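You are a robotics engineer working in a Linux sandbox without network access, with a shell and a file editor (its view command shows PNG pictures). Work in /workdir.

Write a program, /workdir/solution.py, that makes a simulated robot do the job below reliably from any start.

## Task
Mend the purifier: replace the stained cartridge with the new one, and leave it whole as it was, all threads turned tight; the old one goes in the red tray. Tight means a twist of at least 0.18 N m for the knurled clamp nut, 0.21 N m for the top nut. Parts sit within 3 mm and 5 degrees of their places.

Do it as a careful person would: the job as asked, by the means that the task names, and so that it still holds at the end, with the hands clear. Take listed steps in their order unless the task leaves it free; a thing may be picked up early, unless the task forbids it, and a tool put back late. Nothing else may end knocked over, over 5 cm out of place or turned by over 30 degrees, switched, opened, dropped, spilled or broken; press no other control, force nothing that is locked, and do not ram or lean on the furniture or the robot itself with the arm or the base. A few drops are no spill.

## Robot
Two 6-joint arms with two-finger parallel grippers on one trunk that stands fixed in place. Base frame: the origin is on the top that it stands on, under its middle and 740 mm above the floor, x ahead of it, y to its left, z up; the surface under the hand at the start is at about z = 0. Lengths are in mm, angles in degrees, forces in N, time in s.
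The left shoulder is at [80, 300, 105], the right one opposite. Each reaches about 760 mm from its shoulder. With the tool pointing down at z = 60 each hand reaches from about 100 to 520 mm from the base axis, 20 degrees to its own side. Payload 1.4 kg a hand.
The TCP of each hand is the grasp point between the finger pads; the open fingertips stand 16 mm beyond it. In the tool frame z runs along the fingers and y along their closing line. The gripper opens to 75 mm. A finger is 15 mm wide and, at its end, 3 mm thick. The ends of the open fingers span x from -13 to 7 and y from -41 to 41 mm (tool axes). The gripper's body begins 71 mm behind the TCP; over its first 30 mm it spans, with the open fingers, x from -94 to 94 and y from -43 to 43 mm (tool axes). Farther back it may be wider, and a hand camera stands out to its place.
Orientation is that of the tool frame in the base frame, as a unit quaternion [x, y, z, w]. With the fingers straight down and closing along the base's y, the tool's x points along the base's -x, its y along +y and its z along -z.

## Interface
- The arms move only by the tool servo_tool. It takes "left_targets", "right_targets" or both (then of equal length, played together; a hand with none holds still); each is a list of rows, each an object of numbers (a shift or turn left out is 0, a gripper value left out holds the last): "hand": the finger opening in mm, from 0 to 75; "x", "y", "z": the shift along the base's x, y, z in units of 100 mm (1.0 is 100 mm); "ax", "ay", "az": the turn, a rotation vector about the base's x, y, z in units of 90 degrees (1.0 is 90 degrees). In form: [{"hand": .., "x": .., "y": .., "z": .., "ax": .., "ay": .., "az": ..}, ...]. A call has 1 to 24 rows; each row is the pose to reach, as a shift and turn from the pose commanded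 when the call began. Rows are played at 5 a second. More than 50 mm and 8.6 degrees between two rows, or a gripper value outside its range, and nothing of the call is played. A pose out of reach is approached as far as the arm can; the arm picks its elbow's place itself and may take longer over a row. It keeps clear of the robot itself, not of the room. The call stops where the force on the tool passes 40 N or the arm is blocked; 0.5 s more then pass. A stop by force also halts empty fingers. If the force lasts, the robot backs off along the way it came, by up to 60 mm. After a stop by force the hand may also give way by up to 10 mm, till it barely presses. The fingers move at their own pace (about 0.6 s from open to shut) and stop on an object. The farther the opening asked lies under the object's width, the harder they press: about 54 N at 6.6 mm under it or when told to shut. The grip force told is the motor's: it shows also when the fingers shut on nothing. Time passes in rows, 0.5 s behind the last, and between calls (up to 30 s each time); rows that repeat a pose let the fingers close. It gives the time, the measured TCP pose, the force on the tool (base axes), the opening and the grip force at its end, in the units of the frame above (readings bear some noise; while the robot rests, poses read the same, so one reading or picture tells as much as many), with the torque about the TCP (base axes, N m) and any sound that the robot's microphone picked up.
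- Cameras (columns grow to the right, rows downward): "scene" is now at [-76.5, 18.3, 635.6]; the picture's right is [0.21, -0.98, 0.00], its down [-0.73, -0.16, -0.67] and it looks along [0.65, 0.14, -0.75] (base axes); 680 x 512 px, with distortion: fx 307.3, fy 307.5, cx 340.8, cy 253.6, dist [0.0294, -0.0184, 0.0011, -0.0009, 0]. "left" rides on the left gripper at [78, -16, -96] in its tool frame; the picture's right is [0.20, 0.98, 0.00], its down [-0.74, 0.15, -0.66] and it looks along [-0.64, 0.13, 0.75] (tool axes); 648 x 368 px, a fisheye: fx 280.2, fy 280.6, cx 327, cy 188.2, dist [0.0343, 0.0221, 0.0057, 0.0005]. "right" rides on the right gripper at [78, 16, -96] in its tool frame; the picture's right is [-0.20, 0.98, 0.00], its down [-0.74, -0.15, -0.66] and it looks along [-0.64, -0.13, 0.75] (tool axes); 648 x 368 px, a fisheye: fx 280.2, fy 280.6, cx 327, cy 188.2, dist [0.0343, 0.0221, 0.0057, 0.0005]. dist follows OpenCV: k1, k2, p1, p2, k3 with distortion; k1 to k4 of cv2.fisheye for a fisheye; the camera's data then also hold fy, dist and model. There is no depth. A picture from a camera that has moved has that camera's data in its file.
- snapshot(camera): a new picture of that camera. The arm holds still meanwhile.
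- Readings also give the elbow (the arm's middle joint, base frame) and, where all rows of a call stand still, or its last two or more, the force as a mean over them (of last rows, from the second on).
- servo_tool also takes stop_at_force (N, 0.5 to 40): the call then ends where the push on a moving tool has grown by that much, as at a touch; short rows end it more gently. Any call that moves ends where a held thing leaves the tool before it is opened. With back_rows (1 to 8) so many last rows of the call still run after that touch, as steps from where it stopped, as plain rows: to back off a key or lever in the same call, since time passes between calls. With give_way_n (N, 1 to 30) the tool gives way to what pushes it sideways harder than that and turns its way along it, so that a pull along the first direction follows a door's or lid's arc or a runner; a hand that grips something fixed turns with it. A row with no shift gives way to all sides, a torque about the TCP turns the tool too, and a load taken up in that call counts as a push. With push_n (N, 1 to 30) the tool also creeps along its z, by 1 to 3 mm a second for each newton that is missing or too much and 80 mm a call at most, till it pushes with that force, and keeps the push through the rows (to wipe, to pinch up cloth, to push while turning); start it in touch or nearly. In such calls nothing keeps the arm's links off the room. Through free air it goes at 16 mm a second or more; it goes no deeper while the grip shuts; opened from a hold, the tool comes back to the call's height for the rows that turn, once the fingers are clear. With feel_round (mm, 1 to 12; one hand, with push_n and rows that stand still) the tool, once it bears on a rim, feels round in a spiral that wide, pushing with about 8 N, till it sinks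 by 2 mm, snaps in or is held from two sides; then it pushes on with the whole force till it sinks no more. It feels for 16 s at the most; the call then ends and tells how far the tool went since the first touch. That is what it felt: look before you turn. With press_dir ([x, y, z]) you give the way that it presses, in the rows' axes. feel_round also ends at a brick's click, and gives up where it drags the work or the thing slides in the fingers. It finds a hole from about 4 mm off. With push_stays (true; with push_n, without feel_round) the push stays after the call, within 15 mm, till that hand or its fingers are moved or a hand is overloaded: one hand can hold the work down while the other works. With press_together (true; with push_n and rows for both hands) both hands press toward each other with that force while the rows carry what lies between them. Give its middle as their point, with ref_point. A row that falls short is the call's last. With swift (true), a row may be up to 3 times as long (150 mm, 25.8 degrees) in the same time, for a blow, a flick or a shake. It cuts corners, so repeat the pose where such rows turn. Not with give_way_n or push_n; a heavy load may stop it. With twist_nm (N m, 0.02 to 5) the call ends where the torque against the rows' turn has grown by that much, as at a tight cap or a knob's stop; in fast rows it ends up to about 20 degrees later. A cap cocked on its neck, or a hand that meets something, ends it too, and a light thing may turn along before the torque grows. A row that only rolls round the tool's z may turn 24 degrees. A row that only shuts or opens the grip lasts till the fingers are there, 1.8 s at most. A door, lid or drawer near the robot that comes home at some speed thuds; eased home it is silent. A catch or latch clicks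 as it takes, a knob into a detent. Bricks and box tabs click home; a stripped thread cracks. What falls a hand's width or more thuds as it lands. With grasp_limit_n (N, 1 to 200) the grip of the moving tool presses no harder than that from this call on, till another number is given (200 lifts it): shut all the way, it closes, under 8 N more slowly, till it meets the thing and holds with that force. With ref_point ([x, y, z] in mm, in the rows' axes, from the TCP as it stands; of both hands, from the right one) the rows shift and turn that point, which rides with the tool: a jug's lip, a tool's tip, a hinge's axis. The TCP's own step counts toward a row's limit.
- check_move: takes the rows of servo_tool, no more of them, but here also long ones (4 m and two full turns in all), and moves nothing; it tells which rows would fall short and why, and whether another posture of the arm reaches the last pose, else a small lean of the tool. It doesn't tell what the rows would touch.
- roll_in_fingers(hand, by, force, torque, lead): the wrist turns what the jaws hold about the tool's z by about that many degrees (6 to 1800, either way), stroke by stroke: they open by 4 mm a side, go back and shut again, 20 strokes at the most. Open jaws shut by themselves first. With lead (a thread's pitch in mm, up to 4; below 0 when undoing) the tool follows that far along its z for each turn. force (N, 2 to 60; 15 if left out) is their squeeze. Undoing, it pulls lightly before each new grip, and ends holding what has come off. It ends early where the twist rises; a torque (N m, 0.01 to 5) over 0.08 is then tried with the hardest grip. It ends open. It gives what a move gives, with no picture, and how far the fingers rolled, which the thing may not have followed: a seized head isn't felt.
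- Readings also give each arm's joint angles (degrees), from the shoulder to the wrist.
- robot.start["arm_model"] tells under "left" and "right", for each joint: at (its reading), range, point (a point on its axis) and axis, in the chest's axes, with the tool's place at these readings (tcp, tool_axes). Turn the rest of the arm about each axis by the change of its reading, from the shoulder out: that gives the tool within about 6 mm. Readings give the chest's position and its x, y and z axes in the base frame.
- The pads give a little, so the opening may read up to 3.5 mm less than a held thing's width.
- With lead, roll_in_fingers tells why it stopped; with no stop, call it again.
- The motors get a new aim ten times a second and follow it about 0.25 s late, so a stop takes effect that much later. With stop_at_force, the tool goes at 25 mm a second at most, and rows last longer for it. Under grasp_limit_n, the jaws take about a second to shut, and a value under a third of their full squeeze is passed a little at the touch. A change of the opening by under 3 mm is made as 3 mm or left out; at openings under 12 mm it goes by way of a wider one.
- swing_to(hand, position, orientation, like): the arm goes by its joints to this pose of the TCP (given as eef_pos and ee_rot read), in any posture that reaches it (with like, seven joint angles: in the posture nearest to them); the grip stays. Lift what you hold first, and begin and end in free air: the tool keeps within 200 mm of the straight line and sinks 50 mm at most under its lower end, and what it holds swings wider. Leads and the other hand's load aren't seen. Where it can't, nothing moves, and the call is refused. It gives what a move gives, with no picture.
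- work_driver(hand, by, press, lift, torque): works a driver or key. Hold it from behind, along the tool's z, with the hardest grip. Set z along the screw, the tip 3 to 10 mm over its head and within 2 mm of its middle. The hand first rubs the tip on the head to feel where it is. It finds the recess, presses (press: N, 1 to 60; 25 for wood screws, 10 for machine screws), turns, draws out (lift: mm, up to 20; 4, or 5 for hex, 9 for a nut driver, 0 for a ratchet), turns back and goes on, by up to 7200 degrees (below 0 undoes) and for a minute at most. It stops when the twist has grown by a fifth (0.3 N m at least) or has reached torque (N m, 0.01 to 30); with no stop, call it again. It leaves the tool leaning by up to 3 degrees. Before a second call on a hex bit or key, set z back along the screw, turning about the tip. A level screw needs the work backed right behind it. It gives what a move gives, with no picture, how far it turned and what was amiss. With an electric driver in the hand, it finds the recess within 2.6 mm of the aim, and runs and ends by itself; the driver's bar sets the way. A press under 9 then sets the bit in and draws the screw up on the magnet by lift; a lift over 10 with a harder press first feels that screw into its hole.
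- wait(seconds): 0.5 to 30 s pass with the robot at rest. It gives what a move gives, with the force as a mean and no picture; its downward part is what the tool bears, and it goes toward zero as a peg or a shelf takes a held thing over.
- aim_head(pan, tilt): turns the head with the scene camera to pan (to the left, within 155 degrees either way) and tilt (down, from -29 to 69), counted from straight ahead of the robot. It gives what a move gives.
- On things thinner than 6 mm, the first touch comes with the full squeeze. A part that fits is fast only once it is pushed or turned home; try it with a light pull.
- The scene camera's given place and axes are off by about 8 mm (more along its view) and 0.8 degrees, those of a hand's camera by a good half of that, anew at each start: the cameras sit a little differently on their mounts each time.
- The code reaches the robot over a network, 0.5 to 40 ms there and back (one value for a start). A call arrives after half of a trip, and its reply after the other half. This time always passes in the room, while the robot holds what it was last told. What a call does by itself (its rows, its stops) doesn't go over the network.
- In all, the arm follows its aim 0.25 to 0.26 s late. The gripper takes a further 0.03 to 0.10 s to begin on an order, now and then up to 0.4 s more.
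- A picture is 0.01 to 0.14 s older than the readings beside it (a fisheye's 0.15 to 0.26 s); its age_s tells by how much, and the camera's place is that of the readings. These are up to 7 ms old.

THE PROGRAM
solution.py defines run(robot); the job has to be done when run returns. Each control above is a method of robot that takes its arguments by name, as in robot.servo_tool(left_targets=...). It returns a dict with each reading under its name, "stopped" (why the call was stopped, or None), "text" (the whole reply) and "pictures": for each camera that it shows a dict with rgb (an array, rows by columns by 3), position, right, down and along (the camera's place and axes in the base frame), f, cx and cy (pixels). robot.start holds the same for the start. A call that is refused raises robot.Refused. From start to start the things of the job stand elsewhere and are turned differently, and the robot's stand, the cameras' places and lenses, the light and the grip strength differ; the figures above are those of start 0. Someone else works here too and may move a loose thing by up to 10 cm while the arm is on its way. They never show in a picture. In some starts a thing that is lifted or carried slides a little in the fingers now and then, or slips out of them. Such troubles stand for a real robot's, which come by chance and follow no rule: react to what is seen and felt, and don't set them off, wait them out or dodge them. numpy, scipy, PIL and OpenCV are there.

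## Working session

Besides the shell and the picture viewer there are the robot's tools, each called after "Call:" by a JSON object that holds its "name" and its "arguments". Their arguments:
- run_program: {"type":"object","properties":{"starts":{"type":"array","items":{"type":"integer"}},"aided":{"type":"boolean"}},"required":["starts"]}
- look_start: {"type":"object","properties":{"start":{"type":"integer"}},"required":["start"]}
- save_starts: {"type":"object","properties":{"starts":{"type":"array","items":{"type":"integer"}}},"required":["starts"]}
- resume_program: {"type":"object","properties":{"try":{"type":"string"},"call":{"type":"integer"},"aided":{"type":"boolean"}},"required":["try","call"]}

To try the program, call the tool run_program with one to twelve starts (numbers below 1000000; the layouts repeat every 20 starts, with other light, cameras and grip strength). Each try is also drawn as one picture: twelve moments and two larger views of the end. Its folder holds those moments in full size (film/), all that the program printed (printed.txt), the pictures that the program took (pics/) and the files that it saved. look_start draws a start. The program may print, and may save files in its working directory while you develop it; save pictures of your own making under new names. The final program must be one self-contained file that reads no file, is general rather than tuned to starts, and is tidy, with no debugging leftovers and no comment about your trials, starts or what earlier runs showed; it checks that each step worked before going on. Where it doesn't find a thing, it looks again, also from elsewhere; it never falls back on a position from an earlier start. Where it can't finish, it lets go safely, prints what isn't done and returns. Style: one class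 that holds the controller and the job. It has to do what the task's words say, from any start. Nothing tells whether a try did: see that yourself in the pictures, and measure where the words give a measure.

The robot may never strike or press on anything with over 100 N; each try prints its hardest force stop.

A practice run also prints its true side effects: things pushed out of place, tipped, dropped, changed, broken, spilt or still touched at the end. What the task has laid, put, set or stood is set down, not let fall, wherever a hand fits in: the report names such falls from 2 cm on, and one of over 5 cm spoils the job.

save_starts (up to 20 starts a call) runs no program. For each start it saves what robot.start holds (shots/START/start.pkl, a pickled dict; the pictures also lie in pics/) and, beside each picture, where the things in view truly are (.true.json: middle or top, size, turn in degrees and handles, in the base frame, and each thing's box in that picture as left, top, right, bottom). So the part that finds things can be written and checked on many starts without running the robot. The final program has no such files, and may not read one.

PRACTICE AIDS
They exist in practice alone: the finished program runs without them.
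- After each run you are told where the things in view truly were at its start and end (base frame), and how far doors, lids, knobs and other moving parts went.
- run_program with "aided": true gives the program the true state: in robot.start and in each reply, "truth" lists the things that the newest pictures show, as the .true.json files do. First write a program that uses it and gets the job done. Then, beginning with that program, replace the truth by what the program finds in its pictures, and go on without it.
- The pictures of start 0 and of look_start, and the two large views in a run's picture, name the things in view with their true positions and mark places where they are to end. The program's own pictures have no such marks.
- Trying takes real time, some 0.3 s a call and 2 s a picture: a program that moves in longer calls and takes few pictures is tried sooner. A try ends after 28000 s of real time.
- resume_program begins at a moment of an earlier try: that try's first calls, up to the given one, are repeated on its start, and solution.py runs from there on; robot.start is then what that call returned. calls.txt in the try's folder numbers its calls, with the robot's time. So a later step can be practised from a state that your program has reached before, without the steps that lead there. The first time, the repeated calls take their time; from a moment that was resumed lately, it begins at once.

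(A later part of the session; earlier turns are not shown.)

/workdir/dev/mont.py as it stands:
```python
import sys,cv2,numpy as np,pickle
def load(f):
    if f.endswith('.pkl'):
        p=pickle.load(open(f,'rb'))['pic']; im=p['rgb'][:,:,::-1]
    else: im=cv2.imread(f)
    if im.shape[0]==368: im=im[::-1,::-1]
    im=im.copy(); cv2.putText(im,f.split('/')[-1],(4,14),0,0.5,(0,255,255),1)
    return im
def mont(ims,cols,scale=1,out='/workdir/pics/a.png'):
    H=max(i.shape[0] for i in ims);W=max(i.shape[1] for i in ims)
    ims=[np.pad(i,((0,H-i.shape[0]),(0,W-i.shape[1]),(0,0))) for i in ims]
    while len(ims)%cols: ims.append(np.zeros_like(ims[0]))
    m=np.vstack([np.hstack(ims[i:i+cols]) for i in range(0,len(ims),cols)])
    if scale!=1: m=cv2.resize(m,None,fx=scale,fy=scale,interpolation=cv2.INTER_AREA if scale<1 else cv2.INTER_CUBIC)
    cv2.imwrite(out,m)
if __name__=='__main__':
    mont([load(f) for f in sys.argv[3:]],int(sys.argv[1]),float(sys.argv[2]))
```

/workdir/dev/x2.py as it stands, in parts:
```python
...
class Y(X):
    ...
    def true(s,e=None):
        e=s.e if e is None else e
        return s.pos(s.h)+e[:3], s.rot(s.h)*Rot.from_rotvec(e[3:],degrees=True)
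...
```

```bash
cd /workdir/dev; cat base.py vis.py x2.py kin.py
```

```text
import numpy as np, cv2, pickle, time
from scipy.spatial.transform import Rotation as Rot
np.set_printoptions(precision=2, suppress=True, linewidth=160)

def down(yaw=0.0):
    return Rot.from_euler('z', yaw, degrees=True) * Rot.from_quat([0, 1, 0, 0])

class X:
    def __init__(s, robot):
        s.r = robot; s.last = robot.start; s.n = 0; s.log=[]
    def pos(s, h): return np.array(s.last[h + '_eef_pos'], float)
    def rot(s, h): return Rot.from_quat(s.last[h + '_ee_rot'])
    def call(s, name, **k):
        t=time.time()
        r = getattr(s.r, name)(**k)
        s.wall=time.time()-t
        if 'left_eef_pos' in r: s.last = r
        s.log.append((name,k,{a:b for a,b in r.items() if a!='pictures'}))
        return r
    def show(s, h, tag=''):
        l=s.last
        print(tag, 't', l['clock'], h, s.pos(h), 'rv', (s.rot(h)*down().inv()).as_rotvec(degrees=True), 'F', l[h+'_ft_force'], 'T', l[h+'_ft_torque'], 'w', l[h+'_gripper_width'], 'g', l[h+'_grip_force'], 'q', l[h+'_joint angles'], 'stop', l['stopped'])
    def rel(s, h, d=(0,0,0), rv=(0,0,0), hand=None, step=30, astep=8, hold=0, **k):
        d=np.array(d,float); rv=np.array(rv,float)
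        n=max(1,int(np.ceil(max(np.linalg.norm(d)/step, np.linalg.norm(rv)/astep))))
        calls=int(np.ceil(n/(24-hold))); n=int(np.ceil(n/calls))
        for c in range(calls):
            rows=[]
            for i in list(range(1,n+1))+[n]*hold:
                f=i/n/calls
                row=dict(x=d[0]*f/100,y=d[1]*f/100,z=d[2]*f/100,ax=rv[0]*f/90,ay=rv[1]*f/90,az=rv[2]*f/90)
                if hand is not None: row['hand']=hand
                rows.append({a:float(b) for a,b in row.items()})
            r=s.call('servo_tool', **{h+'_targets':rows}, **k)
            if r['stopped']: break
        return r
    def goto(s, h, p=None, R=None, it=1, **k):
        for i in range(it):
            d=np.zeros(3) if p is None else np.array(p,float)-s.pos(h)
            rv=np.zeros(3) if R is None else (R*s.rot(h).inv()).as_rotvec(degrees=True)
            r=s.rel(h,d,rv,**k)
        return r
    def snap(s, cam, tag=None):
        r=s.call('snapshot', camera=cam)
        p=r['pictures'][cam]
        if tag:
            pickle.dump(dict(pic=p, reply={a:b for a,b in r.items() if a!='pictures'}, last={a:b for a,b in s.last.items() if a!='pictures'}), open(f'{tag}.pkl','wb'))
        return p

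def tool(az, pitch):
    return Rot.from_euler('z', az, degrees=True) * Rot.from_euler('y', -pitch, degrees=True) * Rot.from_quat([0, 1, 0, 0])
def truth(r, name):
    for t in r.get('truth', []):
        if t['name'] == name: return t
BASE={'left':np.array([60,300.]),'right':np.array([60,-300.])}
def azim(h,p):
    d=np.array(p[:2])-BASE[h]; return np.degrees(np.arctan2(d[1],d[0]))
import numpy as np, cv2, pickle
from scipy.spatial.transform import Rotation as Rot
from scipy.optimize import least_squares
from scipy.ndimage import map_coordinates
np.set_printoptions(precision=2, suppress=True, linewidth=160)
class Cam:
    def __init__(s,p):
        s.rgb=p['rgb']; s.t=np.array(p['position'],float)
        s.R=Rot.from_matrix(np.array([p['right'],p['down'],p['along']]).T).as_matrix()
        s.f=np.array([p['f'],p['fy']]); s.c=np.array([p['cx'],p['cy']]); s.k=np.array(p['dist'],float); s.fish=p['model']=='fisheye'
    def pix(s,Q):
        Q=np.atleast_2d(Q)
        if s.fish:
            r=np.hypot(Q[:,0],Q[:,1])+1e-12; th=np.arctan2(r,Q[:,2]); k=s.k
            d=th*(1+k[0]*th**2+k[1]*th**4+k[2]*th**6+k[3]*th**8)
            return Q[:,:2]*(d/r)[:,None]*s.f+s.c
        x,y=Q[:,0]/Q[:,2],Q[:,1]/Q[:,2]; r2=x*x+y*y; k=s.k
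        g=1+k[0]*r2+k[1]*r2**2+k[4]*r2**3
        return np.c_[x*g+2*k[2]*x*y+k[3]*(r2+2*x*x),y*g+k[2]*(r2+2*y*y)+2*k[3]*x*y]*s.f+s.c
    def proj(s,P): return s.pix((np.atleast_2d(P)-s.t)@s.R)
    def ray(s,uv):
        uv=np.atleast_2d(np.array(uv,float)); K=np.array([[s.f[0],0,s.c[0]],[0,s.f[1],s.c[1]],[0,0,1]])
        if s.fish:
            m=(uv-s.c)/s.f; d=np.hypot(*m.T)+1e-12; th=d.copy(); k=s.k
            for i in range(12): th=d/(1+k[0]*th**2+k[1]*th**4+k[2]*th**6+k[3]*th**8)*.5+th*.5
            Q=np.c_[m*(np.sin(th)/d)[:,None],np.cos(th)]
        else:
            m=cv2.undistortPoints(uv[:,None],K,s.k)[:,0]; Q=np.c_[m,np.ones(len(m))]; Q/=np.linalg.norm(Q,axis=1)[:,None]
        return Q@s.R.T
    def hit(s,uv,z):
        d=s.ray(uv); return s.t+d*((z-s.t[2])/d[:,2])[:,None]
def ld(f): return Cam(pickle.load(open(f,'rb'))['pic'])
def circ(c,r,n=72):
    a=np.linspace(0,2*np.pi,n); return np.array(c)+r*np.c_[np.cos(a),np.sin(a),0*a]
def draw(im,uv,S,col=(0,255,0)):
    cv2.polylines(im,[np.int32(np.round(((uv+.5)*S-.5)*16))],False,col,1,cv2.LINE_AA,4)
def big(c,S): return cv2.resize(c.rgb[:,:,::-1],None,fx=S,fy=S,interpolation=cv2.INTER_CUBIC)
def zoom(c,box,S,grid=20,gamma=1,fn=None,flip=False):
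    x0,y0,x1,y1=box
    im=big(c,S)
    if gamma!=1: im=(255*(im/255.)**gamma).astype('uint8')
    if fn: fn(im,S)
    im=im[max(0,y0)*S:y1*S,max(0,x0)*S:x1*S].copy(); x0=max(0,x0); y0=max(0,y0)
    if flip: return im[::-1,::-1].copy()
    if grid:
        for x in range(-(-x0//grid)*grid,x1,grid):
            X=int((x-x0+.5)*S); cv2.line(im,(X,0),(X,6),(0,255,255),1); cv2.putText(im,str(x),(X-12,18),0,.4,(0,255,255),1)
            for y in range(-(-y0//grid)*grid,y1,grid): cv2.circle(im,(X,int((y-y0+.5)*S)),1,(0,255,255),-1)
        for y in range(-(-y0//grid)*grid,y1,grid):
            Y=int((y-y0+.5)*S); cv2.putText(im,str(y),(0,Y+4),0,.4,(0,255,255),1)
    return im
MOUNT={'left':(np.array([78.3,-16.2,-96.1]),Rot.from_rotvec([-34.38,-27.93,74.69],degrees=True)),
       'right':(np.array([78.3,16.2,-96.1]),Rot.from_rotvec([-29.5,-36.25,96.82],degrees=True))}
def profiles(img,uv,n,offs):
    t=np.c_[-n[:,1],n[:,0]]; acc=0
    for a in (-1,0,1):
        g=(uv[:,None]+a*t[:,None]+offs[None,:,None]*n[:,None]).astype(np.float32)
        acc=acc+cv2.remap(img,g[...,0],g[...,1],cv2.INTER_CUBIC,borderMode=cv2.BORDER_REPLICATE)
    return acc/3
def peak(score,offs):
    k=np.argmax(score,1); ok=(k>0)&(k<score.shape[1]-1); k=np.clip(k,1,score.shape[1]-2); i=np.arange(len(k))
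    a,b,c=score[i,k-1],score[i,k],score[i,k+1]
    d=np.clip(0.5*(a-c)/np.minimum(a-2*b+c,-1e-9),-1,1)
    return offs[k]+d*(offs[1]-offs[0]),b*ok

def unit(v): return v/np.linalg.norm(v,axis=-1,keepdims=True)
class Shape:
    """Convex body: core points swollen by a fillet."""
    def outline(s,eye,step=2.5):
        w=unit(s.core.mean(0)-eye); u=unit(np.cross(w,[.3,.5,.8])); v=np.cross(w,u); d=s.core-eye
        k=cv2.convexHull((np.c_[d@u,d@v]/(d@w)[:,None]).astype(np.float32),returnPoints=False)[:,0]
        A,B=s.core[k],s.core[np.roll(k,-1)]
        N=unit(np.cross(A-eye,B-A)); N*=np.sign(np.sum(N*(A-s.core.mean(0)),1))[:,None]
        m=np.maximum(1,np.round(np.linalg.norm(B-A,axis=1)/step)).astype(int); i=np.repeat(np.arange(len(m)),m)
        t=np.concatenate([(np.arange(j)+.5)/j for j in m])[:,None]
        return A[i]*(1-t)+B[i]*t+s.fillet*N[i],unit(B-A)[i],N[i]
class Cyl(Shape):
    def __init__(s,r,z0,z1,fillet=0,kind=None):
        s.r,s.z0,s.z1,s.fillet,s.kind=r,z0,z1,fillet,kind
        a=np.linspace(0,2*np.pi,49)[:-1]; c=(r-fillet)*1.002*np.c_[np.cos(a),np.sin(a),0*a]
        s.core=np.vstack([c+[0,0,z0+fillet],c+[0,0,z1-fillet]])
    def holds(s,P,m=0): return (np.hypot(P[...,0],P[...,1])<s.r+m)&(P[...,2]>s.z0-m)&(P[...,2]<s.z1+m)
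class Box(Shape):
    def __init__(s,lo,hi,fillet=0,kind=None):
        s.lo,s.hi,s.fillet,s.kind=np.array(lo,float),np.array(hi,float),fillet,kind
        s.core=np.array(np.meshgrid(*zip(s.lo+fillet,s.hi-fillet))).reshape(3,-1).T
    def holds(s,P,m=0): return np.linalg.norm(P-np.clip(P,s.lo+s.fillet,s.hi-s.fillet),axis=-1)<s.fillet+m
def finger_holds(P,w,m=0):
    x,y,z=P[...,0],np.abs(P[...,1])-w/2,P[...,2]
    thick=np.interp(z,[-70,-51,-13.3,14.2],[25,23.3,7.6,2.7])
    return (z<14.2+m)&(x<7.2+m)&(x>np.maximum(-4.6+.89*(z-13.2),-70)-m)&(y>-m)&(y<thick+m)
def like(kind,c):
    r,g,b=c[...,0]+4,c[...,1]+4,c[...,2]+4; mx=np.maximum(np.maximum(r,g),b); mn=np.minimum(np.minimum(r,g),b)
    ramp=lambda x,a,b: np.clip((x-a)/(b-a),0,1)
    if kind=='blue': return ramp(b/r,1.35,1.8)
    if kind=='white': return ramp(mn/mx,.55,.75)*ramp(mx,70,110)
    if kind=='black': return ramp(mx,110,75)*ramp(mn/mx,.4,.6)
    return np.ones_like(r)
def samples(shapes,eye,step=2.5):
    out=[]
    for sh in shapes:
        P,T,N=sh.outline(eye,step); d=unit(eye-P)
        Q=P[:,None]+d[:,None]*np.arange(3,150,2.)[None,:,None]; ok=np.ones(len(P),bool)
        for o in shapes:
            if o is not sh: ok&=~o.holds(Q,.3).any(1)
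        out.append((P[ok],T[ok],N[ok],sh.kind))
    return out
def measure(c,img,P,T,N,kind,reach):
    uv=c.proj(P); t=unit(c.proj(P+T*.05)-uv); n=np.c_[-t[:,1],t[:,0]]; n*=np.sign(np.sum(n*(c.proj(P+N*.1)-uv),1))[:,None]
    offs=np.arange(-reach-2.5,reach+2.51,.5); pr=profiles(img,uv,n,offs)
    con=np.linalg.norm(pr[:,7:-3]-pr[:,3:-7],axis=2)/(pr[:,5:-5].sum(2)/3+40)**.5*10
    L=like(kind,pr); sc=con*(.1+L[:,:-10])*(1.15-L[:,10:]*(kind is not None))
    k=np.argmax(np.minimum(sc,60+.2*sc)*np.exp(-.5*(offs[5:-5]/reach)**2),1)
    near=np.abs(np.arange(sc.shape[1])-k[:,None])<=2
    s,h=peak(np.where(near,con,0),offs[5:-5]); wt=np.clip((sc[np.arange(len(k)),k]-6)/20,0,1)*(h>0)
    H,W=img.shape[:2]; wt*=(uv[:,0]>3)&(uv[:,0]<W-4)&(uv[:,1]>3)&(uv[:,1]<H-4)
    return uv+s[:,None]*n,n,wt
def rob(e,k): return np.sign(e)*np.sqrt(np.log1p((e/k)**2))*k
FOOT=Box([-69.6,-56.3,0],[69.6,56.3,22.8],9.5,'white')
class Y(X):
    def setup(s,h,m,pp,yaw,e):
        s.h=h; s.mt=MOUNT[h][0]+m[:3]; s.mR=Rot.from_rotvec(m[3:],degrees=True)*MOUNT[h][1]
        s.pp=np.array([pp[0],pp[1],0.]); s.Rp=Rot.from_euler('z',yaw,degrees=True); s.e=np.array(e,float)
    def true(s,e=None):
        e=s.e if e is None else e
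        return s.pos(s.h)+e[:3], s.rot(s.h)*Rot.from_rotvec(e[3:],degrees=True)
    def locate(s,shapes,tag=None,reaches=(16,12,8,6,4,3,2)):
        c=Cam(s.snap(s.h,tag)); img=cv2.GaussianBlur(c.rgb.astype(np.float32),(0,0),.5); e0=s.e.copy()
        def setcam(e):
            p,R=s.true(e); p=s.Rp.inv().apply(p-s.pp); R=s.Rp.inv()*R
            c.t=p+R.apply(s.mt); c.R=(R*s.mR).as_matrix(); return p,R
        for reach in reaches:
            p,R=setcam(s.e); o=[]
            for P,T,N,kind in samples(shapes,c.t):
                if kind=='black': k=P[:,2]>34; P,T,N=P[k],T[k],N[k]
                q,n,wt=measure(c,img,P,T,N,kind,reach)
                Q=P[:,None]+unit(c.t-P)[:,None]*np.arange(0,400,2.)[None,:,None]
                wt*=~finger_holds((Q-p)@R.as_matrix(),s.last[s.h+'_gripper_width'],1.5).any(1)
                o.append((P,q,n,wt))
            def res(e):
                setcam(e); return np.concatenate([rob(np.sum((c.proj(P)-q)*n,1),reach/5)*wt/(reach/2) for P,q,n,wt in o]+[(e-e0)/[3,3,3,.7,.7,.7]])
            s.e=least_squares(res,s.e).x
        print('  e',s.e)
    def put(s,G,p,R,**k):
        "move so that tool point G truly lies at p"
        tcp=np.array(p,float)-R.apply(G)
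        return s.goto(s.h,tcp-s.e[:3],R*Rot.from_rotvec(s.e[3:],degrees=True).inv(),**k)
    def at(s,G):
        p,R=s.true(); return p+R.apply(G)
    def turn(s,G,deg,dz=0,hand=None,step=8,**k):
        n=int(np.ceil(abs(deg)/step)); rows=[]
        for i in range(1,n+1):
            row=dict(az=deg*i/n/90,z=dz*i/n/100)
            if hand is not None: row['hand']=hand
            rows.append(row)
        return s.call('servo_tool',**{s.h+'_targets':rows},ref_point=[float(v) for v in s.true()[1].apply(G)],**k)
    def brief(s,tag,G):
        l=s.last;h=s.h
        extra={k:v for k,v in l.items() if not k.startswith(('left_','right_','chest','head','text','clock','stopped','truth','pictures','left joints','right joints'))}
        print(tag,'t',l['clock'],f'({s.wall:.1f})','G',(s.at(G)-s.pp).round(1),'q6',l[h+'_joint angles'][6],'F',l[h+'_ft_force'],'T',l[h+'_ft_torque'],'w',l[h+'_gripper_width'],'g',l[h+'_grip_force'],l['stopped'] or '',extra or '')
G=np.array([-1.5,0,7])
M0=np.array([-1.65,2.81,4.82,-0.07,0.29,0.64])
HOUS=Cyl(29,27,134,0,'black')
def stroke(x,G,back,fwd,dz,wopen,pull=0,pre=0,step=25):
    rows=[]
    def add(a,z,**k): rows.append(dict(az=a/90,z=z/100,**k))
    if pre: add(0,pre)
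    if back:
        add(0,pre,hand=wopen)
        n=int(np.ceil(abs(back)/step))
        for i in range(1,n+1): add(back*i/n,pre)
        add(back,pre)
    add(back,pre,hand=0)
    n=int(np.ceil(abs(fwd)/step))
    for i in range(1,n+1): add(back+fwd*i/n,pre+dz*i/n)
    if pull: add(back+fwd,pre+dz+pull); add(back+fwd,pre+dz+pull)
    return x.call('servo_tool',**{x.h+'_targets':rows},ref_point=[float(v) for v in x.true()[1].apply(G)],swift=True)
def yaw(x): 
    z=x.true()[1].apply([0,1,0]); return np.degrees(np.arctan2(-z[0],z[1]))
import numpy as np, pickle
from scipy.spatial.transform import Rotation as Rot
from scipy.optimize import least_squares
np.set_printoptions(precision=2, suppress=True, linewidth=160)
class Arm:
    def __init__(s, start, h):
        m=start['arm_model'][h]; k=[0,1,3,4,5,6]
        s.at=np.array(m['at'])[k]; s.rng=np.array(m['range'])[k]
        c=np.array(start['chest position'])
        s.pt=np.array(m['point'])[k]+c; s.ax=np.array(m['axis'])[k]; s.ax/=np.linalg.norm(s.ax,axis=1)[:,None]
        s.tcp=np.array(m['tcp'])+c; s.R0=Rot.from_matrix(np.array(m['tool_axes']).T).as_matrix()
    def fk(s,q,full=False):
        R=np.eye(3); t=np.zeros(3); P=[];A=[]
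        for i in range(6):
            P.append(R@s.pt[i]+t); A.append(R@s.ax[i])
            Ri=Rot.from_rotvec(s.ax[i]*np.radians(q[i]-s.at[i])).as_matrix()
            t=t+R@(s.pt[i]-Ri@s.pt[i]); R=R@Ri
        if full: return R@s.tcp+t, R@s.R0, np.array(P), np.array(A)
        return R@s.tcp+t, R@s.R0
    def ik(s,p,Rm,q0=None,it=60):
        q=np.array(s.at if q0 is None else q0,float)
        for i in range(it):
            t,R,P,A=s.fk(q,True)
            e=np.r_[p-t,200*Rot.from_matrix(Rm@R.T).as_rotvec()]
            if np.linalg.norm(e)<0.01: break
            J=np.vstack([np.cross(A,t-P).T,200*A.T])
            dq=np.degrees(np.linalg.solve(J.T@J+25*np.eye(6),J.T@e))
            q+=dq*min(1,20/np.abs(dq).max())
        ok=np.linalg.norm(e)<0.5
        margin=np.min(np.minimum(q-s.rng[:,0],s.rng[:,1]-q))
        return q,(margin if ok else -99)
def down(yaw=0.0):
    return Rot.from_euler('z', yaw, degrees=True) * Rot.from_quat([0, 1, 0, 0])
if __name__=='__main__':
    st=pickle.load(open('/workdir/shots/0/start.pkl','rb'))
    a=Arm(st,'left')
    print(a.fk([23.7,20.4,81.6,50.5,101.9,8.6]))
    for pitch in (0,5,10,15,20,30,45,60,75,90):
        out=[]
        for r in (150,200,250,300,350,400,450,500,550,600):
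            ok=[]
            q=None
            for z in range(0,420,10):
                R=(Rot.from_euler('y',-pitch,degrees=True)*down()).as_matrix()
                q,m=a.ik(np.array([60+r,300,z]),R,q if q is not None and m>-50 else None)
                if m>0: ok.append(z)
            out.append(f'{r}:{min(ok)}-{max(ok)}' if ok else f'{r}:--')
        print(pitch,'  '.join(out))
```

```bash
cd /workdir/dev; cat fing.py; cat f1.py; cat e7.py e8.py; ls ../runs/010_start0 | head -80; cat ../shots/0/pics/*scene*.true.json
```

```text
from vis import *
from mont import mont
import scipy.sparse as sp
views=[]; groups=[]
for s in range(20):
    d=pickle.load(open(f'../shots/{s}/start.pkl','rb'))
    for h in ('left','right'):
        views.append([Cam(d['pictures'][h]),h,d[h+'_gripper_width'],(s,h)])
for w in (60,45,30,15): views.append([ld(f'../runs/004_start0/w{w}.pkl'),'left',w,(0,'left')])
for h in ('left','right'):
    for w in (75,55,35,15): views.append([ld(f'../runs/005_start8/{h}_w{w}.pkl'),h,w,(8,h)])
groups=sorted({v[3] for v in views})
# tipI tipO knee sh farI farB
V0=np.array([[7,0,14],[7,2.5,14],[9,7,-15],[12,22,-52],[-4,0,14],[-16,3,-45.]])
V0=np.array([V0,V0])
segs=[(0,1,.25,.75,3,(0,0,1)),(1,2,.08,.9,14,(0,1,0)),(2,3,.08,.8,16,(0,1,0)),(0,4,.25,.8,4,(0,-1,0)),(4,5,.05,.95,24,(0,-1,0))]
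def pts(V,h,w):
    P=[];T=[];O=[]
    for f,s in enumerate((-1,1)):
        for k,(a,b,t0,t1,n,o) in enumerate(segs):
            if k>2 and w/2-s*MOUNT[h][0][1]<10: continue
            t=np.linspace(t0,t1,n)[:,None]
            P.append(((V[f,a]*(1-t)+V[f,b]*t)+[0,w/2,0])*[1,s,1]); T.append(np.tile((V[f,b]-V[f,a])*[1,s,1],(n,1))); O.append(np.tile(np.array(o)*[1,s,1],(n,1)))
    return np.vstack(P),np.vstack(T),np.vstack(O)
def setcam(c,h,m):
    c.t=MOUNT[h][0]+m[:3]; c.R=(Rot.from_rotvec(m[3:],degrees=True)*MOUNT[h][1]).as_matrix()
M=np.zeros((len(groups),6)); V=V0.copy()
for v in views: v.append(cv2.GaussianBlur(v[0].rgb.astype(np.float32),(0,0),.6))
for it,reach in enumerate((16,12,8,6,4,3,2,2,2)):
    obs=[]
    for c,h,w,g,img in views:
        setcam(c,h,M[groups.index(g)]); P,T,O=pts(V,h,w); uv=c.proj(P); t=c.proj(P+T*1e-3)-uv; t/=np.linalg.norm(t,axis=1)[:,None]
        n=np.c_[-t[:,1],t[:,0]]; n*=np.sign(np.sum(n*(c.proj(P+O*.1)-uv),1))[:,None]
        offs=np.arange(-reach-1,reach+1.01,.5); pr=profiles(img,uv,n,offs)
        a,b=pr[:,:-4],pr[:,4:]
        sc=np.linalg.norm(b-a,axis=2)*(b[...,0]>a[...,0])*(np.abs(b[...,0]-a[...,0])>0)
        s,wt=peak(sc,offs[2:-2]); obs.append((uv+s[:,None]*n,n,np.clip((wt-12)/25,0,1)))
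    def res(x):
        V=x[:36].reshape(2,6,3); M=x[36:].reshape(-1,6); r=[]
        for (c,h,w,g,img),(q,n,wt) in zip(views,obs):
            setcam(c,h,M[groups.index(g)]); e=np.sum((c.proj(pts(V,h,w)[0])-q)*n,1)*wt
            k=reach/5; r.append(np.sign(e)*np.sqrt(np.log1p((e/k)**2))*k/.4)
        return np.concatenate(r+[(M/[2.5,2.5,2.5,.3,.3,.3]).ravel(),((V-V0)/10).ravel(),((V[0]-V[1])/.5)[[0,1,2,4,5]].ravel()])
    x=np.r_[V.ravel(),M.ravel()]; N=len(res(x)); S=sp.lil_matrix((N,len(x))); S[:,:36]=1; o=0
    for (c,h,w,g,img),ob in zip(views,obs):
        j=36+6*groups.index(g); S[o:o+len(ob[0]),j:j+6]=1; o+=len(ob[0])
    for j in range(M.size): S[o+j,36+j]=1
    sol=least_squares(res,x,jac_sparsity=S,max_nfev=12,x_scale='jac',tr_options=dict(atol=1e-10,btol=1e-10,maxiter=2000)); V=sol.x[:36].reshape(2,6,3); M=sol.x[36:].reshape(-1,6)
    print(reach,np.sqrt(np.mean(sol.fun**2))*.4)
print(V); print(M.mean(0),M.std(0)); print(M[0::2].mean(0),M[1::2].mean(0)); print(M[:4])
pickle.dump((V,dict(zip(groups,M))),open('fing.pkl','wb'))
ims=[]
for c,h,w,g,img in [views[i] for i in (2,5,43,51)]:
    setcam(c,h,M[groups.index(g)])
    def fn(im,S):
        for p in c.proj(pts(V,h,w)[0]): cv2.circle(im,tuple(np.int32((p+.5)*S)),1,(0,255,0),-1)
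    ims.append(zoom(c,(110,120,530,330),2,grid=0,fn=fn))
mont(ims,2)
from vis import *
from mont import mont
V,M=pickle.load(open('fing.pkl','rb')); m=M[(0,'left')]
mt=MOUNT['left'][0]+m[:3]; mR=Rot.from_rotvec(m[3:],degrees=True)*MOUNT['left'][1]
views=[]
Rp=Rot.from_euler('z',-60,degrees=True); pp=np.array([282,131,0.])
for k in (0,1,2,3,4,5,6,7,8,9,10):
    d=pickle.load(open(f'../runs/004_start0/v{k}.pkl','rb')); c=Cam(d['pic']); l=d['last']
    views.append(dict(c=c,img=cv2.GaussianBlur(c.rgb.astype(np.float32),(0,0),.5),p=np.array(l['left_eef_pos']),R=Rot.from_quat(l['left_ee_rot']),q=l['left_joint angles'],e=np.zeros(6)))
cart=Rp.inv().apply(np.array([345,313,0])-pp)
def setcam(v,e):
    p=Rp.inv().apply(v['p']+e[:3]-pp); R=Rp.inv()*Rot.from_rotvec(e[3:],degrees=True)*v['R']
    v['c'].t=p+R.apply(mt); v['c'].R=(R*mR).as_matrix(); return p,R
def shapes(g):
    c=Cyl(21,8,78,0,None); c.core=c.core+[g[6],g[7],0]; c.holds=lambda P,m=0: np.zeros(P.shape[:-1],bool)
    return [Cyl(g[4],134,152,1.5,'blue'),Cyl(g[5],27,134,0,'black'),Box([-g[0],-g[1],0],[g[0],g[1],g[2]],g[3],'white'),c]
g=np.array([67,55,20,7,16,29,cart[0],cart[1]])
def meas(v,g,reach):
    p,R=setcam(v,v['e']); c=v['c']; o=[]
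    for j,(P,T,N,kind) in enumerate(samples(shapes(g),c.t)):
        if j==1: k=P[:,2]>34; P,T,N=P[k],T[k],N[k]
        q,n,wt=measure(c,v['img'],P,T,N,kind,reach)
        Q=P[:,None]+unit(c.t-P)[:,None]*np.arange(0,400,2.)[None,:,None]
        wt*=~finger_holds((Q-p)@R.as_matrix(),75,1.5).any(1)
        o.append((P,N,q,n,wt*(1 if j<3 or reach<9 else 0),j))
    return o
def rob(e,k): return np.sign(e)*np.sqrt(np.log1p((e/k)**2))*k
for v in views:
    for reach in (24,20,16,12,8,6,4,3):
        o=meas(v,g,reach)
        def res(e):
            setcam(v,e); return np.concatenate([rob(np.sum((v['c'].proj(P)-q)*n,1),reach/5)*wt/(reach/3) for P,N,q,n,wt,j in o]+[e/[6,6,6,3,3,3]])
        v['e']=least_squares(res,v['e']).x
def supp(g,j,P,N):
    s=shapes(g)[j]; return (s.core@N.T).max(0)+s.fillet
for reach in (4,3,2,2):
    O=[meas(v,g,reach) for v in views]; g0=g.copy()
    def res(x):
        r=[]
        for i,(v,o) in enumerate(zip(views,O)):
            e=x[8+6*i:14+6*i]; setcam(v,e)
            for P,N,q,n,wt,j in o:
                if len(P): r.append(rob(np.sum((v['c'].proj(P+N*(supp(x[:8],j,P,N)-supp(g0,j,P,N))[:,None])-q)*n,1),.6)*wt/.5)
            r.append(e/[6,6,6,3,3,3])
        return np.concatenate(r+[(x[6:8]-cart[:2])/1.])
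    s=least_squares(res,np.r_[g,np.concatenate([v['e'] for v in views])],max_nfev=6); g=s.x[:8]
    for i,v in enumerate(views): v['e']=s.x[8+6*i:14+6*i]
    print(g,cart,np.sqrt(np.mean(s.fun**2))*.5)
ims=[]
for v in views:
    print(v['q'],v['e'],v['R'].inv().apply(v['e'][3:]))
    o=meas(v,g,2)
    def fn(im,S):
        for P,N,q,n,wt,j in o:
            for p,w in zip(v['c'].proj(P),wt): cv2.circle(im,tuple(np.int32((p+.5)*S)),1,(0,255,0) if w>.3 else (0,0,255),-1)
    ims.append(zoom(v['c'],(200,0,648,300),1,fn=fn,flip=True))
mont(ims,4)
pickle.dump([(v['q'],v['p'],v['R'],v['e']) for v in views],open('e0.pkl','wb'))
def run(robot):
    x=Y(robot); h='left'
    x.setup(h,M0,(282,131),-60,[0,3,-3,.8,1.2,2.8]); c=x.pp
    az=azim(h,c)
    x.put(G,c+[0,0,140],tool(az,20),hold=1,hand=45); 
    x.put(G,c+[0,0,118.5],tool(az,20),hold=1); x.locate([FOOT],'g0',(6,4,3,2)); x.put(G,c+[0,0,118.5],tool(az,20),hold=1)
    x.rel(h,hand=0,grasp_limit_n=200); x.brief('shut',G)
    for d in [2]*6+[-4]*3+[-2]*6:
        x.call('servo_tool',left_targets=[dict(az=d/90)]*3,ref_point=list(x.true()[1].apply(G))); print(d,round(yaw(x),1),x.last['left_ft_torque'],x.last['left_joint angles'][6],x.last['stopped'] or '')
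    x.turn(G,92,0.3,step=23,swift=True); x.brief('turn',G)
    pre=0
    for k in range(22):
        stroke(x,G,-160,160,0.55,38,pull=6,pre=pre); pre=-6; x.brief(f'stroke{k}',G)
        if x.at(G)[2]>118.5+.55*(k+1)+3.6:
            x.rel(h,[0,0,6],hold=1); x.brief('more',G); pre=-12
            if x.at(G)[2]>118.5+.55*(k+1)+8: break
    x.snap(h,'g1')
    x.turn(G,-80,step=20,swift=True); x.locate([FOOT],'g2',(6,4,3,2))
    x.put(G,c+[0,0,165],tool(az,20),hold=1,step=10); x.locate([FOOT],'g3',(6,4,3,2))
def run(robot):
    x=Y(robot); h='left'
    x.setup(h,M0,(282,131),-60,[0.8,3.4,-2,.9,1.3,2.8]); c=x.pp
    az=azim(h,c); RS=(6,4,3,2)
    def tr(tag):
        r=x.call('snapshot',camera='scene'); pickle.dump(dict(pic=r['pictures']['scene'],truth=r['truth']),open(tag+'.pkl','wb'))
    def park(p,z,tag,pitch=20):
        p=np.array([*p,0.])
        x.put(G,p+[0,0,160],tool(azim(h,p),pitch),step=45)
        x.put(G,p+[0,0,z+12],tool(azim(h,p),pitch),step=45); x.snap(h,tag+'0')
        r=x.rel(h,[0,0,-22],step=5,stop_at_force=3); x.brief('down',G)
        x.rel(h,hand=60); x.snap(h,tag+'1'); x.rel(h,[0,0,35]); x.snap(h,tag+'2'); x.rel(h,[0,0,120],step=45)
    park((400,230),12,'pn')
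    x.put(G,c+[0,0,170],tool(az,20),step=45,hand=56)
    x.put(G,c+[0,0,106],tool(az,20),hold=1); x.locate([FOOT],'h0',RS); x.put(G,c+[0,0,106],tool(az,20),hold=1)
    x.rel(h,hand=0,grasp_limit_n=30); x.brief('shut',G); x.snap(h,'h1')
    x.rel(h,[0,0,20],step=10); x.snap(h,'h2'); x.rel(h,[0,0,38],step=10); x.snap(h,'h3'); x.brief('up',G)
    park((220,270),12,'pd')
    x.put(G,c+[0,0,170],tool(az,20),step=45,hand=60)
    x.put(G,c+[0,0,80],tool(az,20),hold=1); x.locate([FOOT],'i0',RS); x.put(G,c+[0,0,80],tool(az,20),hold=1)
    x.rel(h,hand=0,grasp_limit_n=30); x.brief('shut',G); x.snap(h,'i1')
    x.rel(h,[0,0,30],step=10); x.snap(h,'i2'); x.rel(h,[0,0,100],step=15); x.snap(h,'i3'); x.brief('up',G)
    park((300,-100),60,'pc',25)
    k=0
    for back,z,daz,pitch in ((0,170,0,20),(0,170,40,20),(0,170,80,20),(0,170,40,20),(0,170,0,20),(0,170,-40,20),(0,170,-80,20),(0,170,-40,20),(0,170,0,20),(0,170,0,8),(0,170,0,20),(0,120,0,20),(0,75,0,20),(0,120,0,20),(50,120,0,35),(60,220,0,20),(110,120,0,25),(60,130,-60,20),(60,130,60,20)):
        u=np.array([np.cos(np.radians(az+daz)),np.sin(np.radians(az+daz)),0])
        if k==0: x.put(G,[300,-100,180],tool(az,20),step=45)
        if k>16: x.put(G,x.at(G)*[1,1,0]+[0,0,170],None or x.true()[1],step=45); x.put(G,c-back*u+[0,0,170],tool(az+daz,pitch),step=60,astep=20,swift=True)
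        x.put(G,c-back*u+[0,0,z],tool(az+daz,pitch),hold=1,step=60,astep=20,swift=True); x.snap(h,f'k{k}'); k+=1
    x.rel(h,[0,0,50])
    tr('s1')
calls.txt
film
film.png
h0.pkl
h1.pkl
h2.pkl
h3.pkl
i0.pkl
i1.pkl
i2.pkl
i3.pkl
k0.pkl
k1.pkl
k10.pkl
k11.pkl
k12.pkl
k13.pkl
k14.pkl
k15.pkl
k16.pkl
k17.pkl
k18.pkl
k2.pkl
k3.pkl
k4.pkl
k5.pkl
k6.pkl
k7.pkl
k8.pkl
k9.pkl
pc0.pkl
pc1.pkl
pc2.pkl
pd0.pkl
pd1.pkl
pd2.pkl
pics
pn0.pkl
pn1.pkl
pn2.pkl
printed.txt
s1.pkl
solution.py
{"time_s": 0.0, "things": [{"name": "purifier foot", "centre": [288.0, 121.0, 72.0], "size": [160.0, 110.0, 144.0], "yaw": -60.0, "tilt": 0, "foot_top_z": [0.0, 144.0], "box": [298, 264, 366, 339]}, {"name": "new cartridge", "centre": [345.0, 313.0, 43.0], "size": [42.0, 42.0, 70.0], "yaw": 16.0, "tilt": 0, "foot_top_z": [8.0, 78.0], "box": [254, 252, 277, 284]}, {"name": "purifier housing", "centre": [282.0, 131.0, 79.0], "size": [58.0, 58.0, 110.0], "yaw": -60.0, "tilt": 0, "foot_top_z": [24.0, 134.0], "box": [315, 268, 343, 317]}, {"name": "top nut", "centre": [282.0, 131.0, 143.0], "size": [32.0, 32.0, 18.0], "yaw": -60.0, "tilt": 0, "foot_top_z": [134.0, 152.0], "box": [321, 268, 337, 285]}, {"name": "scrap", "top": [306.0, -109.0, 4.0], "size": [124.0, 104.0], "yaw": -112.0}, {"name": "spare board", "centre": [310.0, 340.0, 10.0], "size": [90.0, 90.0, 20.0], "yaw": -90.0, "tilt": 0, "foot_top_z": [0.0, 20.0], "box": [228, 269, 274, 305]}, {"name": "purifier leaflet", "centre": [584.0, 268.0, 133.0], "size": [420.0, 193.0, 265.0], "yaw": -92.0, "tilt": 0, "foot_top_z": [0.0, 265.0], "box": [233, 124, 393, 254]}, {"name": "red tray", "centre": [306.0, -109.0, 15.0], "size": [130.0, 110.0, 30.0], "yaw": -112.0, "tilt": 0, "foot_top_z": [0.0, 30.0], "box": [401, 288, 475, 356]}]}
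```

View /workdir/start0/pics/000_scene.png

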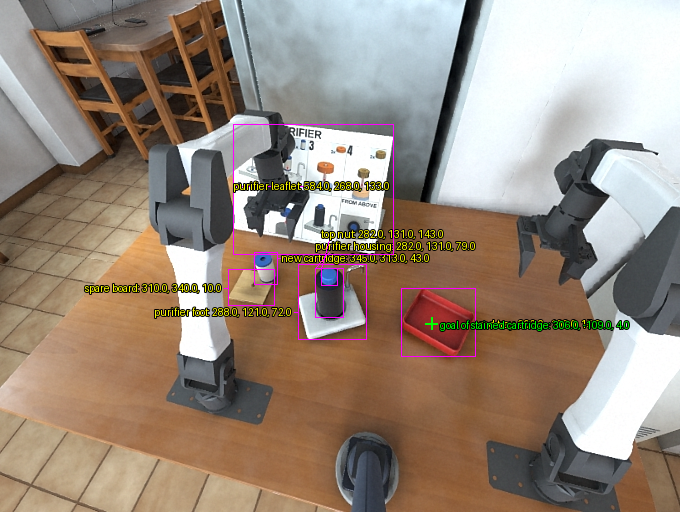

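```bash
cd /workdir/dev; cat mont.py; python mont.py 3 1 ../runs/010_start0/{h0,h1,h3,i0,i1,i3,k0,k11,pn0}.pkl
```

```text
import sys,cv2,numpy as np,pickle
def load(f):
    if f.endswith('.pkl'):
        p=pickle.load(open(f,'rb'))['pic']; im=p['rgb'][:,:,::-1]
    else: im=cv2.imread(f)
    if im.shape[0]==368: im=im[::-1,::-1]
    im=im.copy(); cv2.putText(im,f.split('/')[-1],(4,14),0,0.5,(0,255,255),1)
    return im
def mont(ims,cols,scale=1,out='/workdir/pics/a.png'):
    H=max(i.shape[0] for i in ims);W=max(i.shape[1] for i in ims)
    ims=[np.pad(i,((0,H-i.shape[0]),(0,W-i.shape[1]),(0,0))) for i in ims]
    while len(ims)%cols: ims.append(np.zeros_like(ims[0]))
    m=np.vstack([np.hstack(ims[i:i+cols]) for i in range(0,len(ims),cols)])
    if scale!=1: m=cv2.resize(m,None,fx=scale,fy=scale,interpolation=cv2.INTER_AREA if scale<1 else cv2.INTER_CUBIC)
    cv2.imwrite(out,m)
if __name__=='__main__':
    mont([load(f) for f in sys.argv[3:]],int(sys.argv[1]),float(sys.argv[2]))
```

View /workdir/pics/a.png

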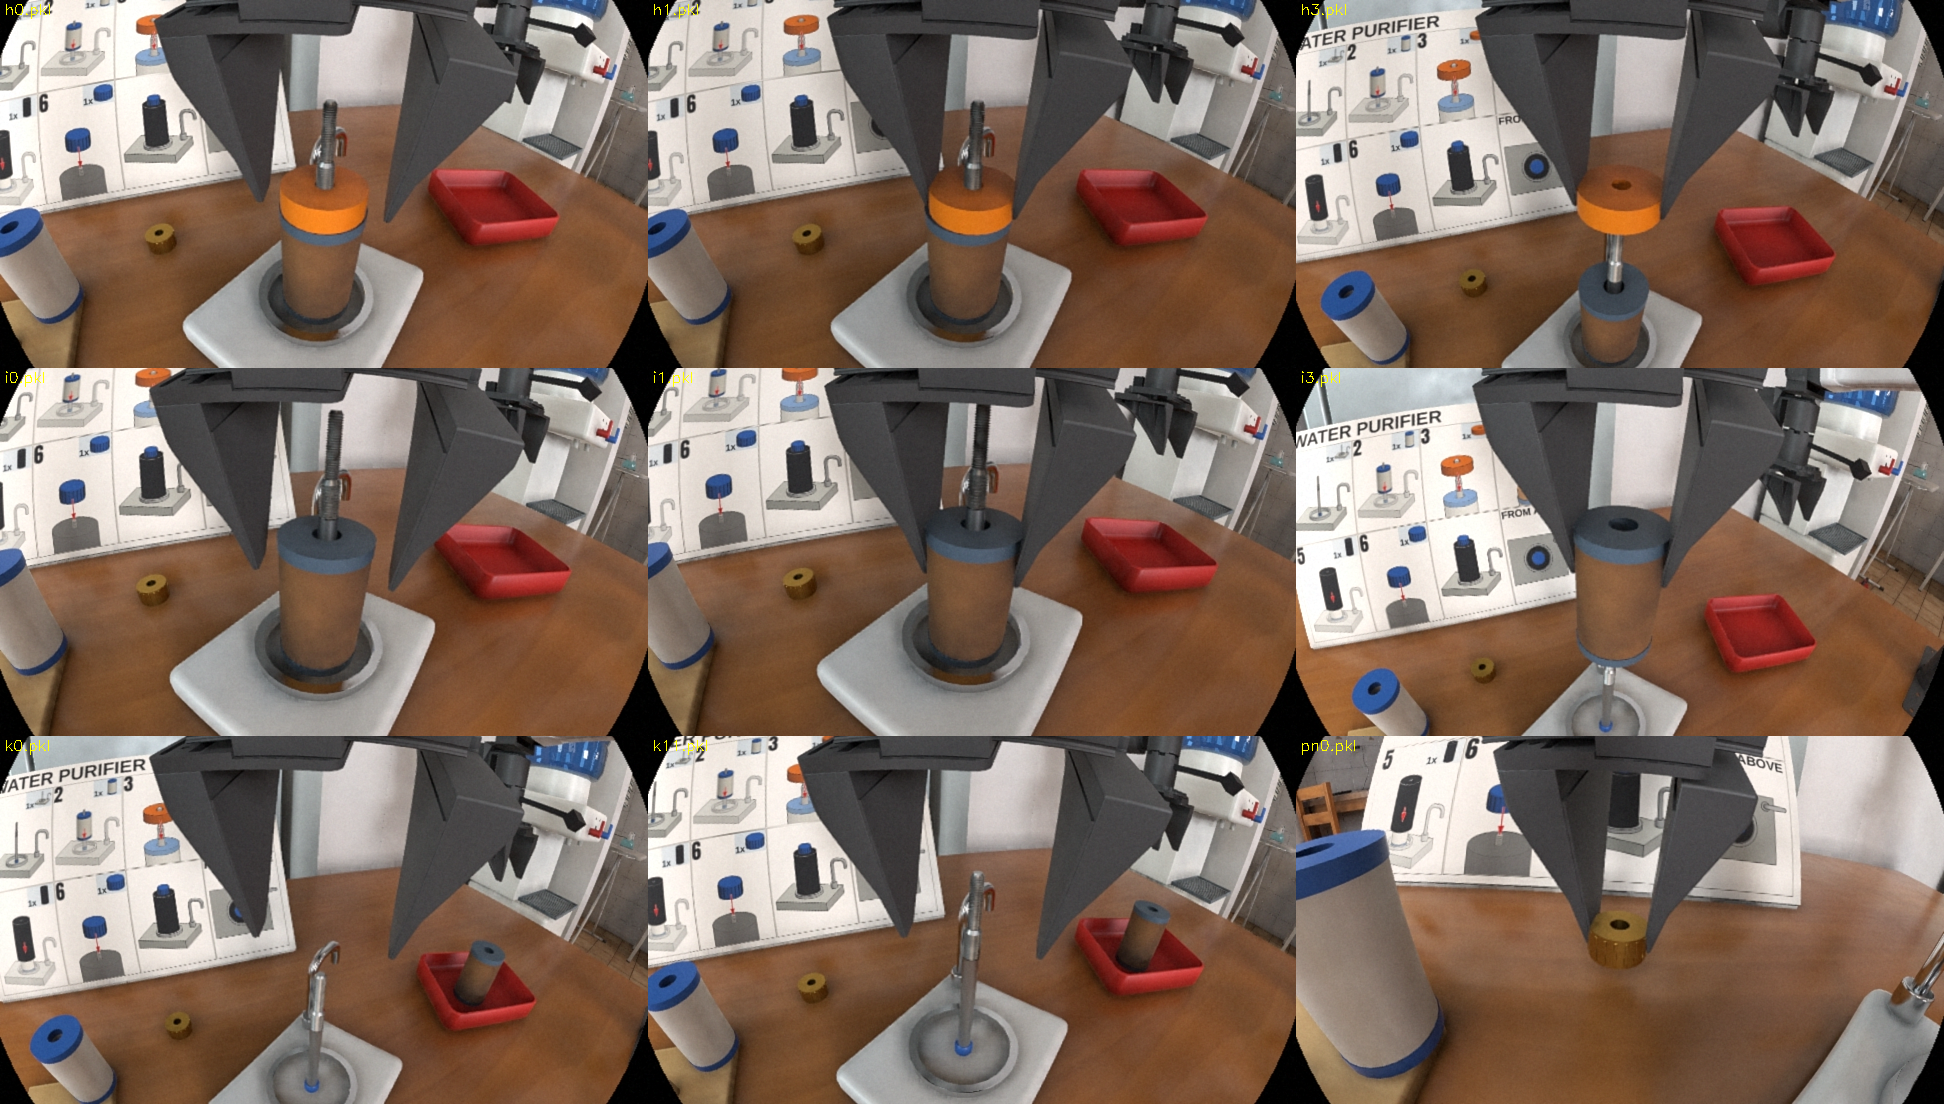

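```bash
cd /workdir/dev; python - <<'E'
from vis import *
from mont import mont
ims=[]
for s in range(20):
    d=pickle.load(open(f'../shots/{s}/start.pkl','rb'))
    im=d['pictures']['scene']['rgb'][:,:,::-1].copy()
    im=im[110:440,110:570].copy()
    cv2.putText(im,str(s),(4,20),0,.8,(0,255,255),2)
    ims.append(im)
mont(ims,4)
import json,glob
for s in range(20):
    T={}
    for f in glob.glob(f'../shots/{s}/pics/*.true.json'):
        for t in json.load(open(f))['things']: T[t['name']]=t
    g=lambda n:(tuple(int(v) for v in T[n]['centre']),int(T[n]['yaw'])) if n in T else None
    print(s,'P',g('top nut'),'tray',g('red tray'),'board',g('spare board'),'new',g('new cartridge'),'leaf',g('purifier leaflet'))
E
```

```text
0 P ((282, 131, 143), -60) tray ((306, -109, 15), -112) board ((310, 340, 10), -90) new ((345, 313, 43), 16) leaf ((584, 268, 133), -92)
1 P ((248, -58, 143), -122) tray ((245, -307, 15), -64) board ((260, 190, 10), -90) new ((276, 286, 19), -169) leaf ((542, 209, 133), -87)
2 P ((251, 86, 143), -132) tray ((304, -193, 15), -63) board ((310, 240, 10), -90) new ((331, 277, 43), -117) leaf ((603, 161, 133), -85)
3 P ((193, 101, 143), -99) tray ((306, -205, 15), -68) board ((310, 240, 10), -90) new ((404, 274, 19), 93) leaf ((599, 234, 133), -85)
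4 P ((367, -41, 143), -64) tray ((306, -307, 15), -91) board ((310, 190, 10), -90) new ((327, 158, 43), 100) leaf ((583, 167, 133), -90)
5 P ((344, 140, 143), -77) tray ((250, -129, 15), -73) board ((260, 390, 10), -90) new ((296, 394, 43), -64) leaf ((555, 336, 133), -93)
6 P ((191, 113, 143), -63) tray ((219, -164, 15), -113) board ((210, 340, 10), -90) new ((233, 316, 43), 71) leaf ((488, 324, 133), -94)
7 P ((328, -7, 143), -115) tray ((246, -261, 15), -78) board ((260, 190, 10), -90) new ((280, 232, 43), 62) leaf ((550, 27, 133), -83)
8 P ((400, 144, 143), -91) tray ((296, -116, 15), -88) board ((310, 340, 10), -90) new ((327, 438, 19), 17) leaf ((607, 230, 133), -93)
9 P ((154, -16, 143), -80) tray ((217, -327, 15), -99) board ((210, 190, 10), -90) new ((240, 153, 43), -125) leaf ((494, 151, 133), -89)
10 P ((399, 125, 143), -90) tray ((317, -77, 15), -104) board ((310, 340, 10), -90) new ((310, 340, 43), -90) leaf ((591, 157, 133), -95)
11 P ((139, 95, 143), -61) tray ((260, -195, 15), -66) board ((260, 290, 10), -90) new ((260, 290, 43), -90) leaf ((556, 207, 133), -90)
12 P ((184, 78, 143), -61) tray ((266, -175, 15), -96) board ((260, 340, 10), -90) new ((312, 241, 19), 9) leaf ((534, 241, 133), -88)
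13 P ((264, -39, 143), -124) tray ((267, -262, 15), -87) board ((260, 190, 10), -90) new ((369, 187, 19), -88) leaf ((524, 151, 133), -86)
14 P ((327, -72, 143), -126) tray ((253, -294, 15), -89) board ((260, 190, 10), -90) new ((356, 204, 19), -86) leaf ((552, 147, 133), -85)
15 P ((292, -36, 143), -115) tray ((250, -278, 15), -104) board ((260, 190, 10), -90) new ((286, 157, 43), -79) leaf ((550, 86, 133), -87)
16 P ((174, -65, 143), -70) tray ((216, -354, 15), -63) board ((210, 140, 10), -90) new ((242, 142, 43), 81) leaf ((478, 64, 133), -94)
17 P ((347, 154, 143), -94) tray ((314, -175, 15), -59) board ((310, 340, 10), -90) new ((423, 392, 19), 142) leaf ((574, 262, 133), -103)
18 P ((282, 36, 143), -126) tray ((301, -314, 15), -99) board ((310, 190, 10), -90) new ((310, 190, 43), -90) leaf ((588, 41, 133), -96)
19 P ((209, 53, 143), -64) tray ((304, -185, 15), -64) board ((310, 240, 10), -90) new ((332, 209, 43), -54) leaf ((610, 116, 133), -92)
```

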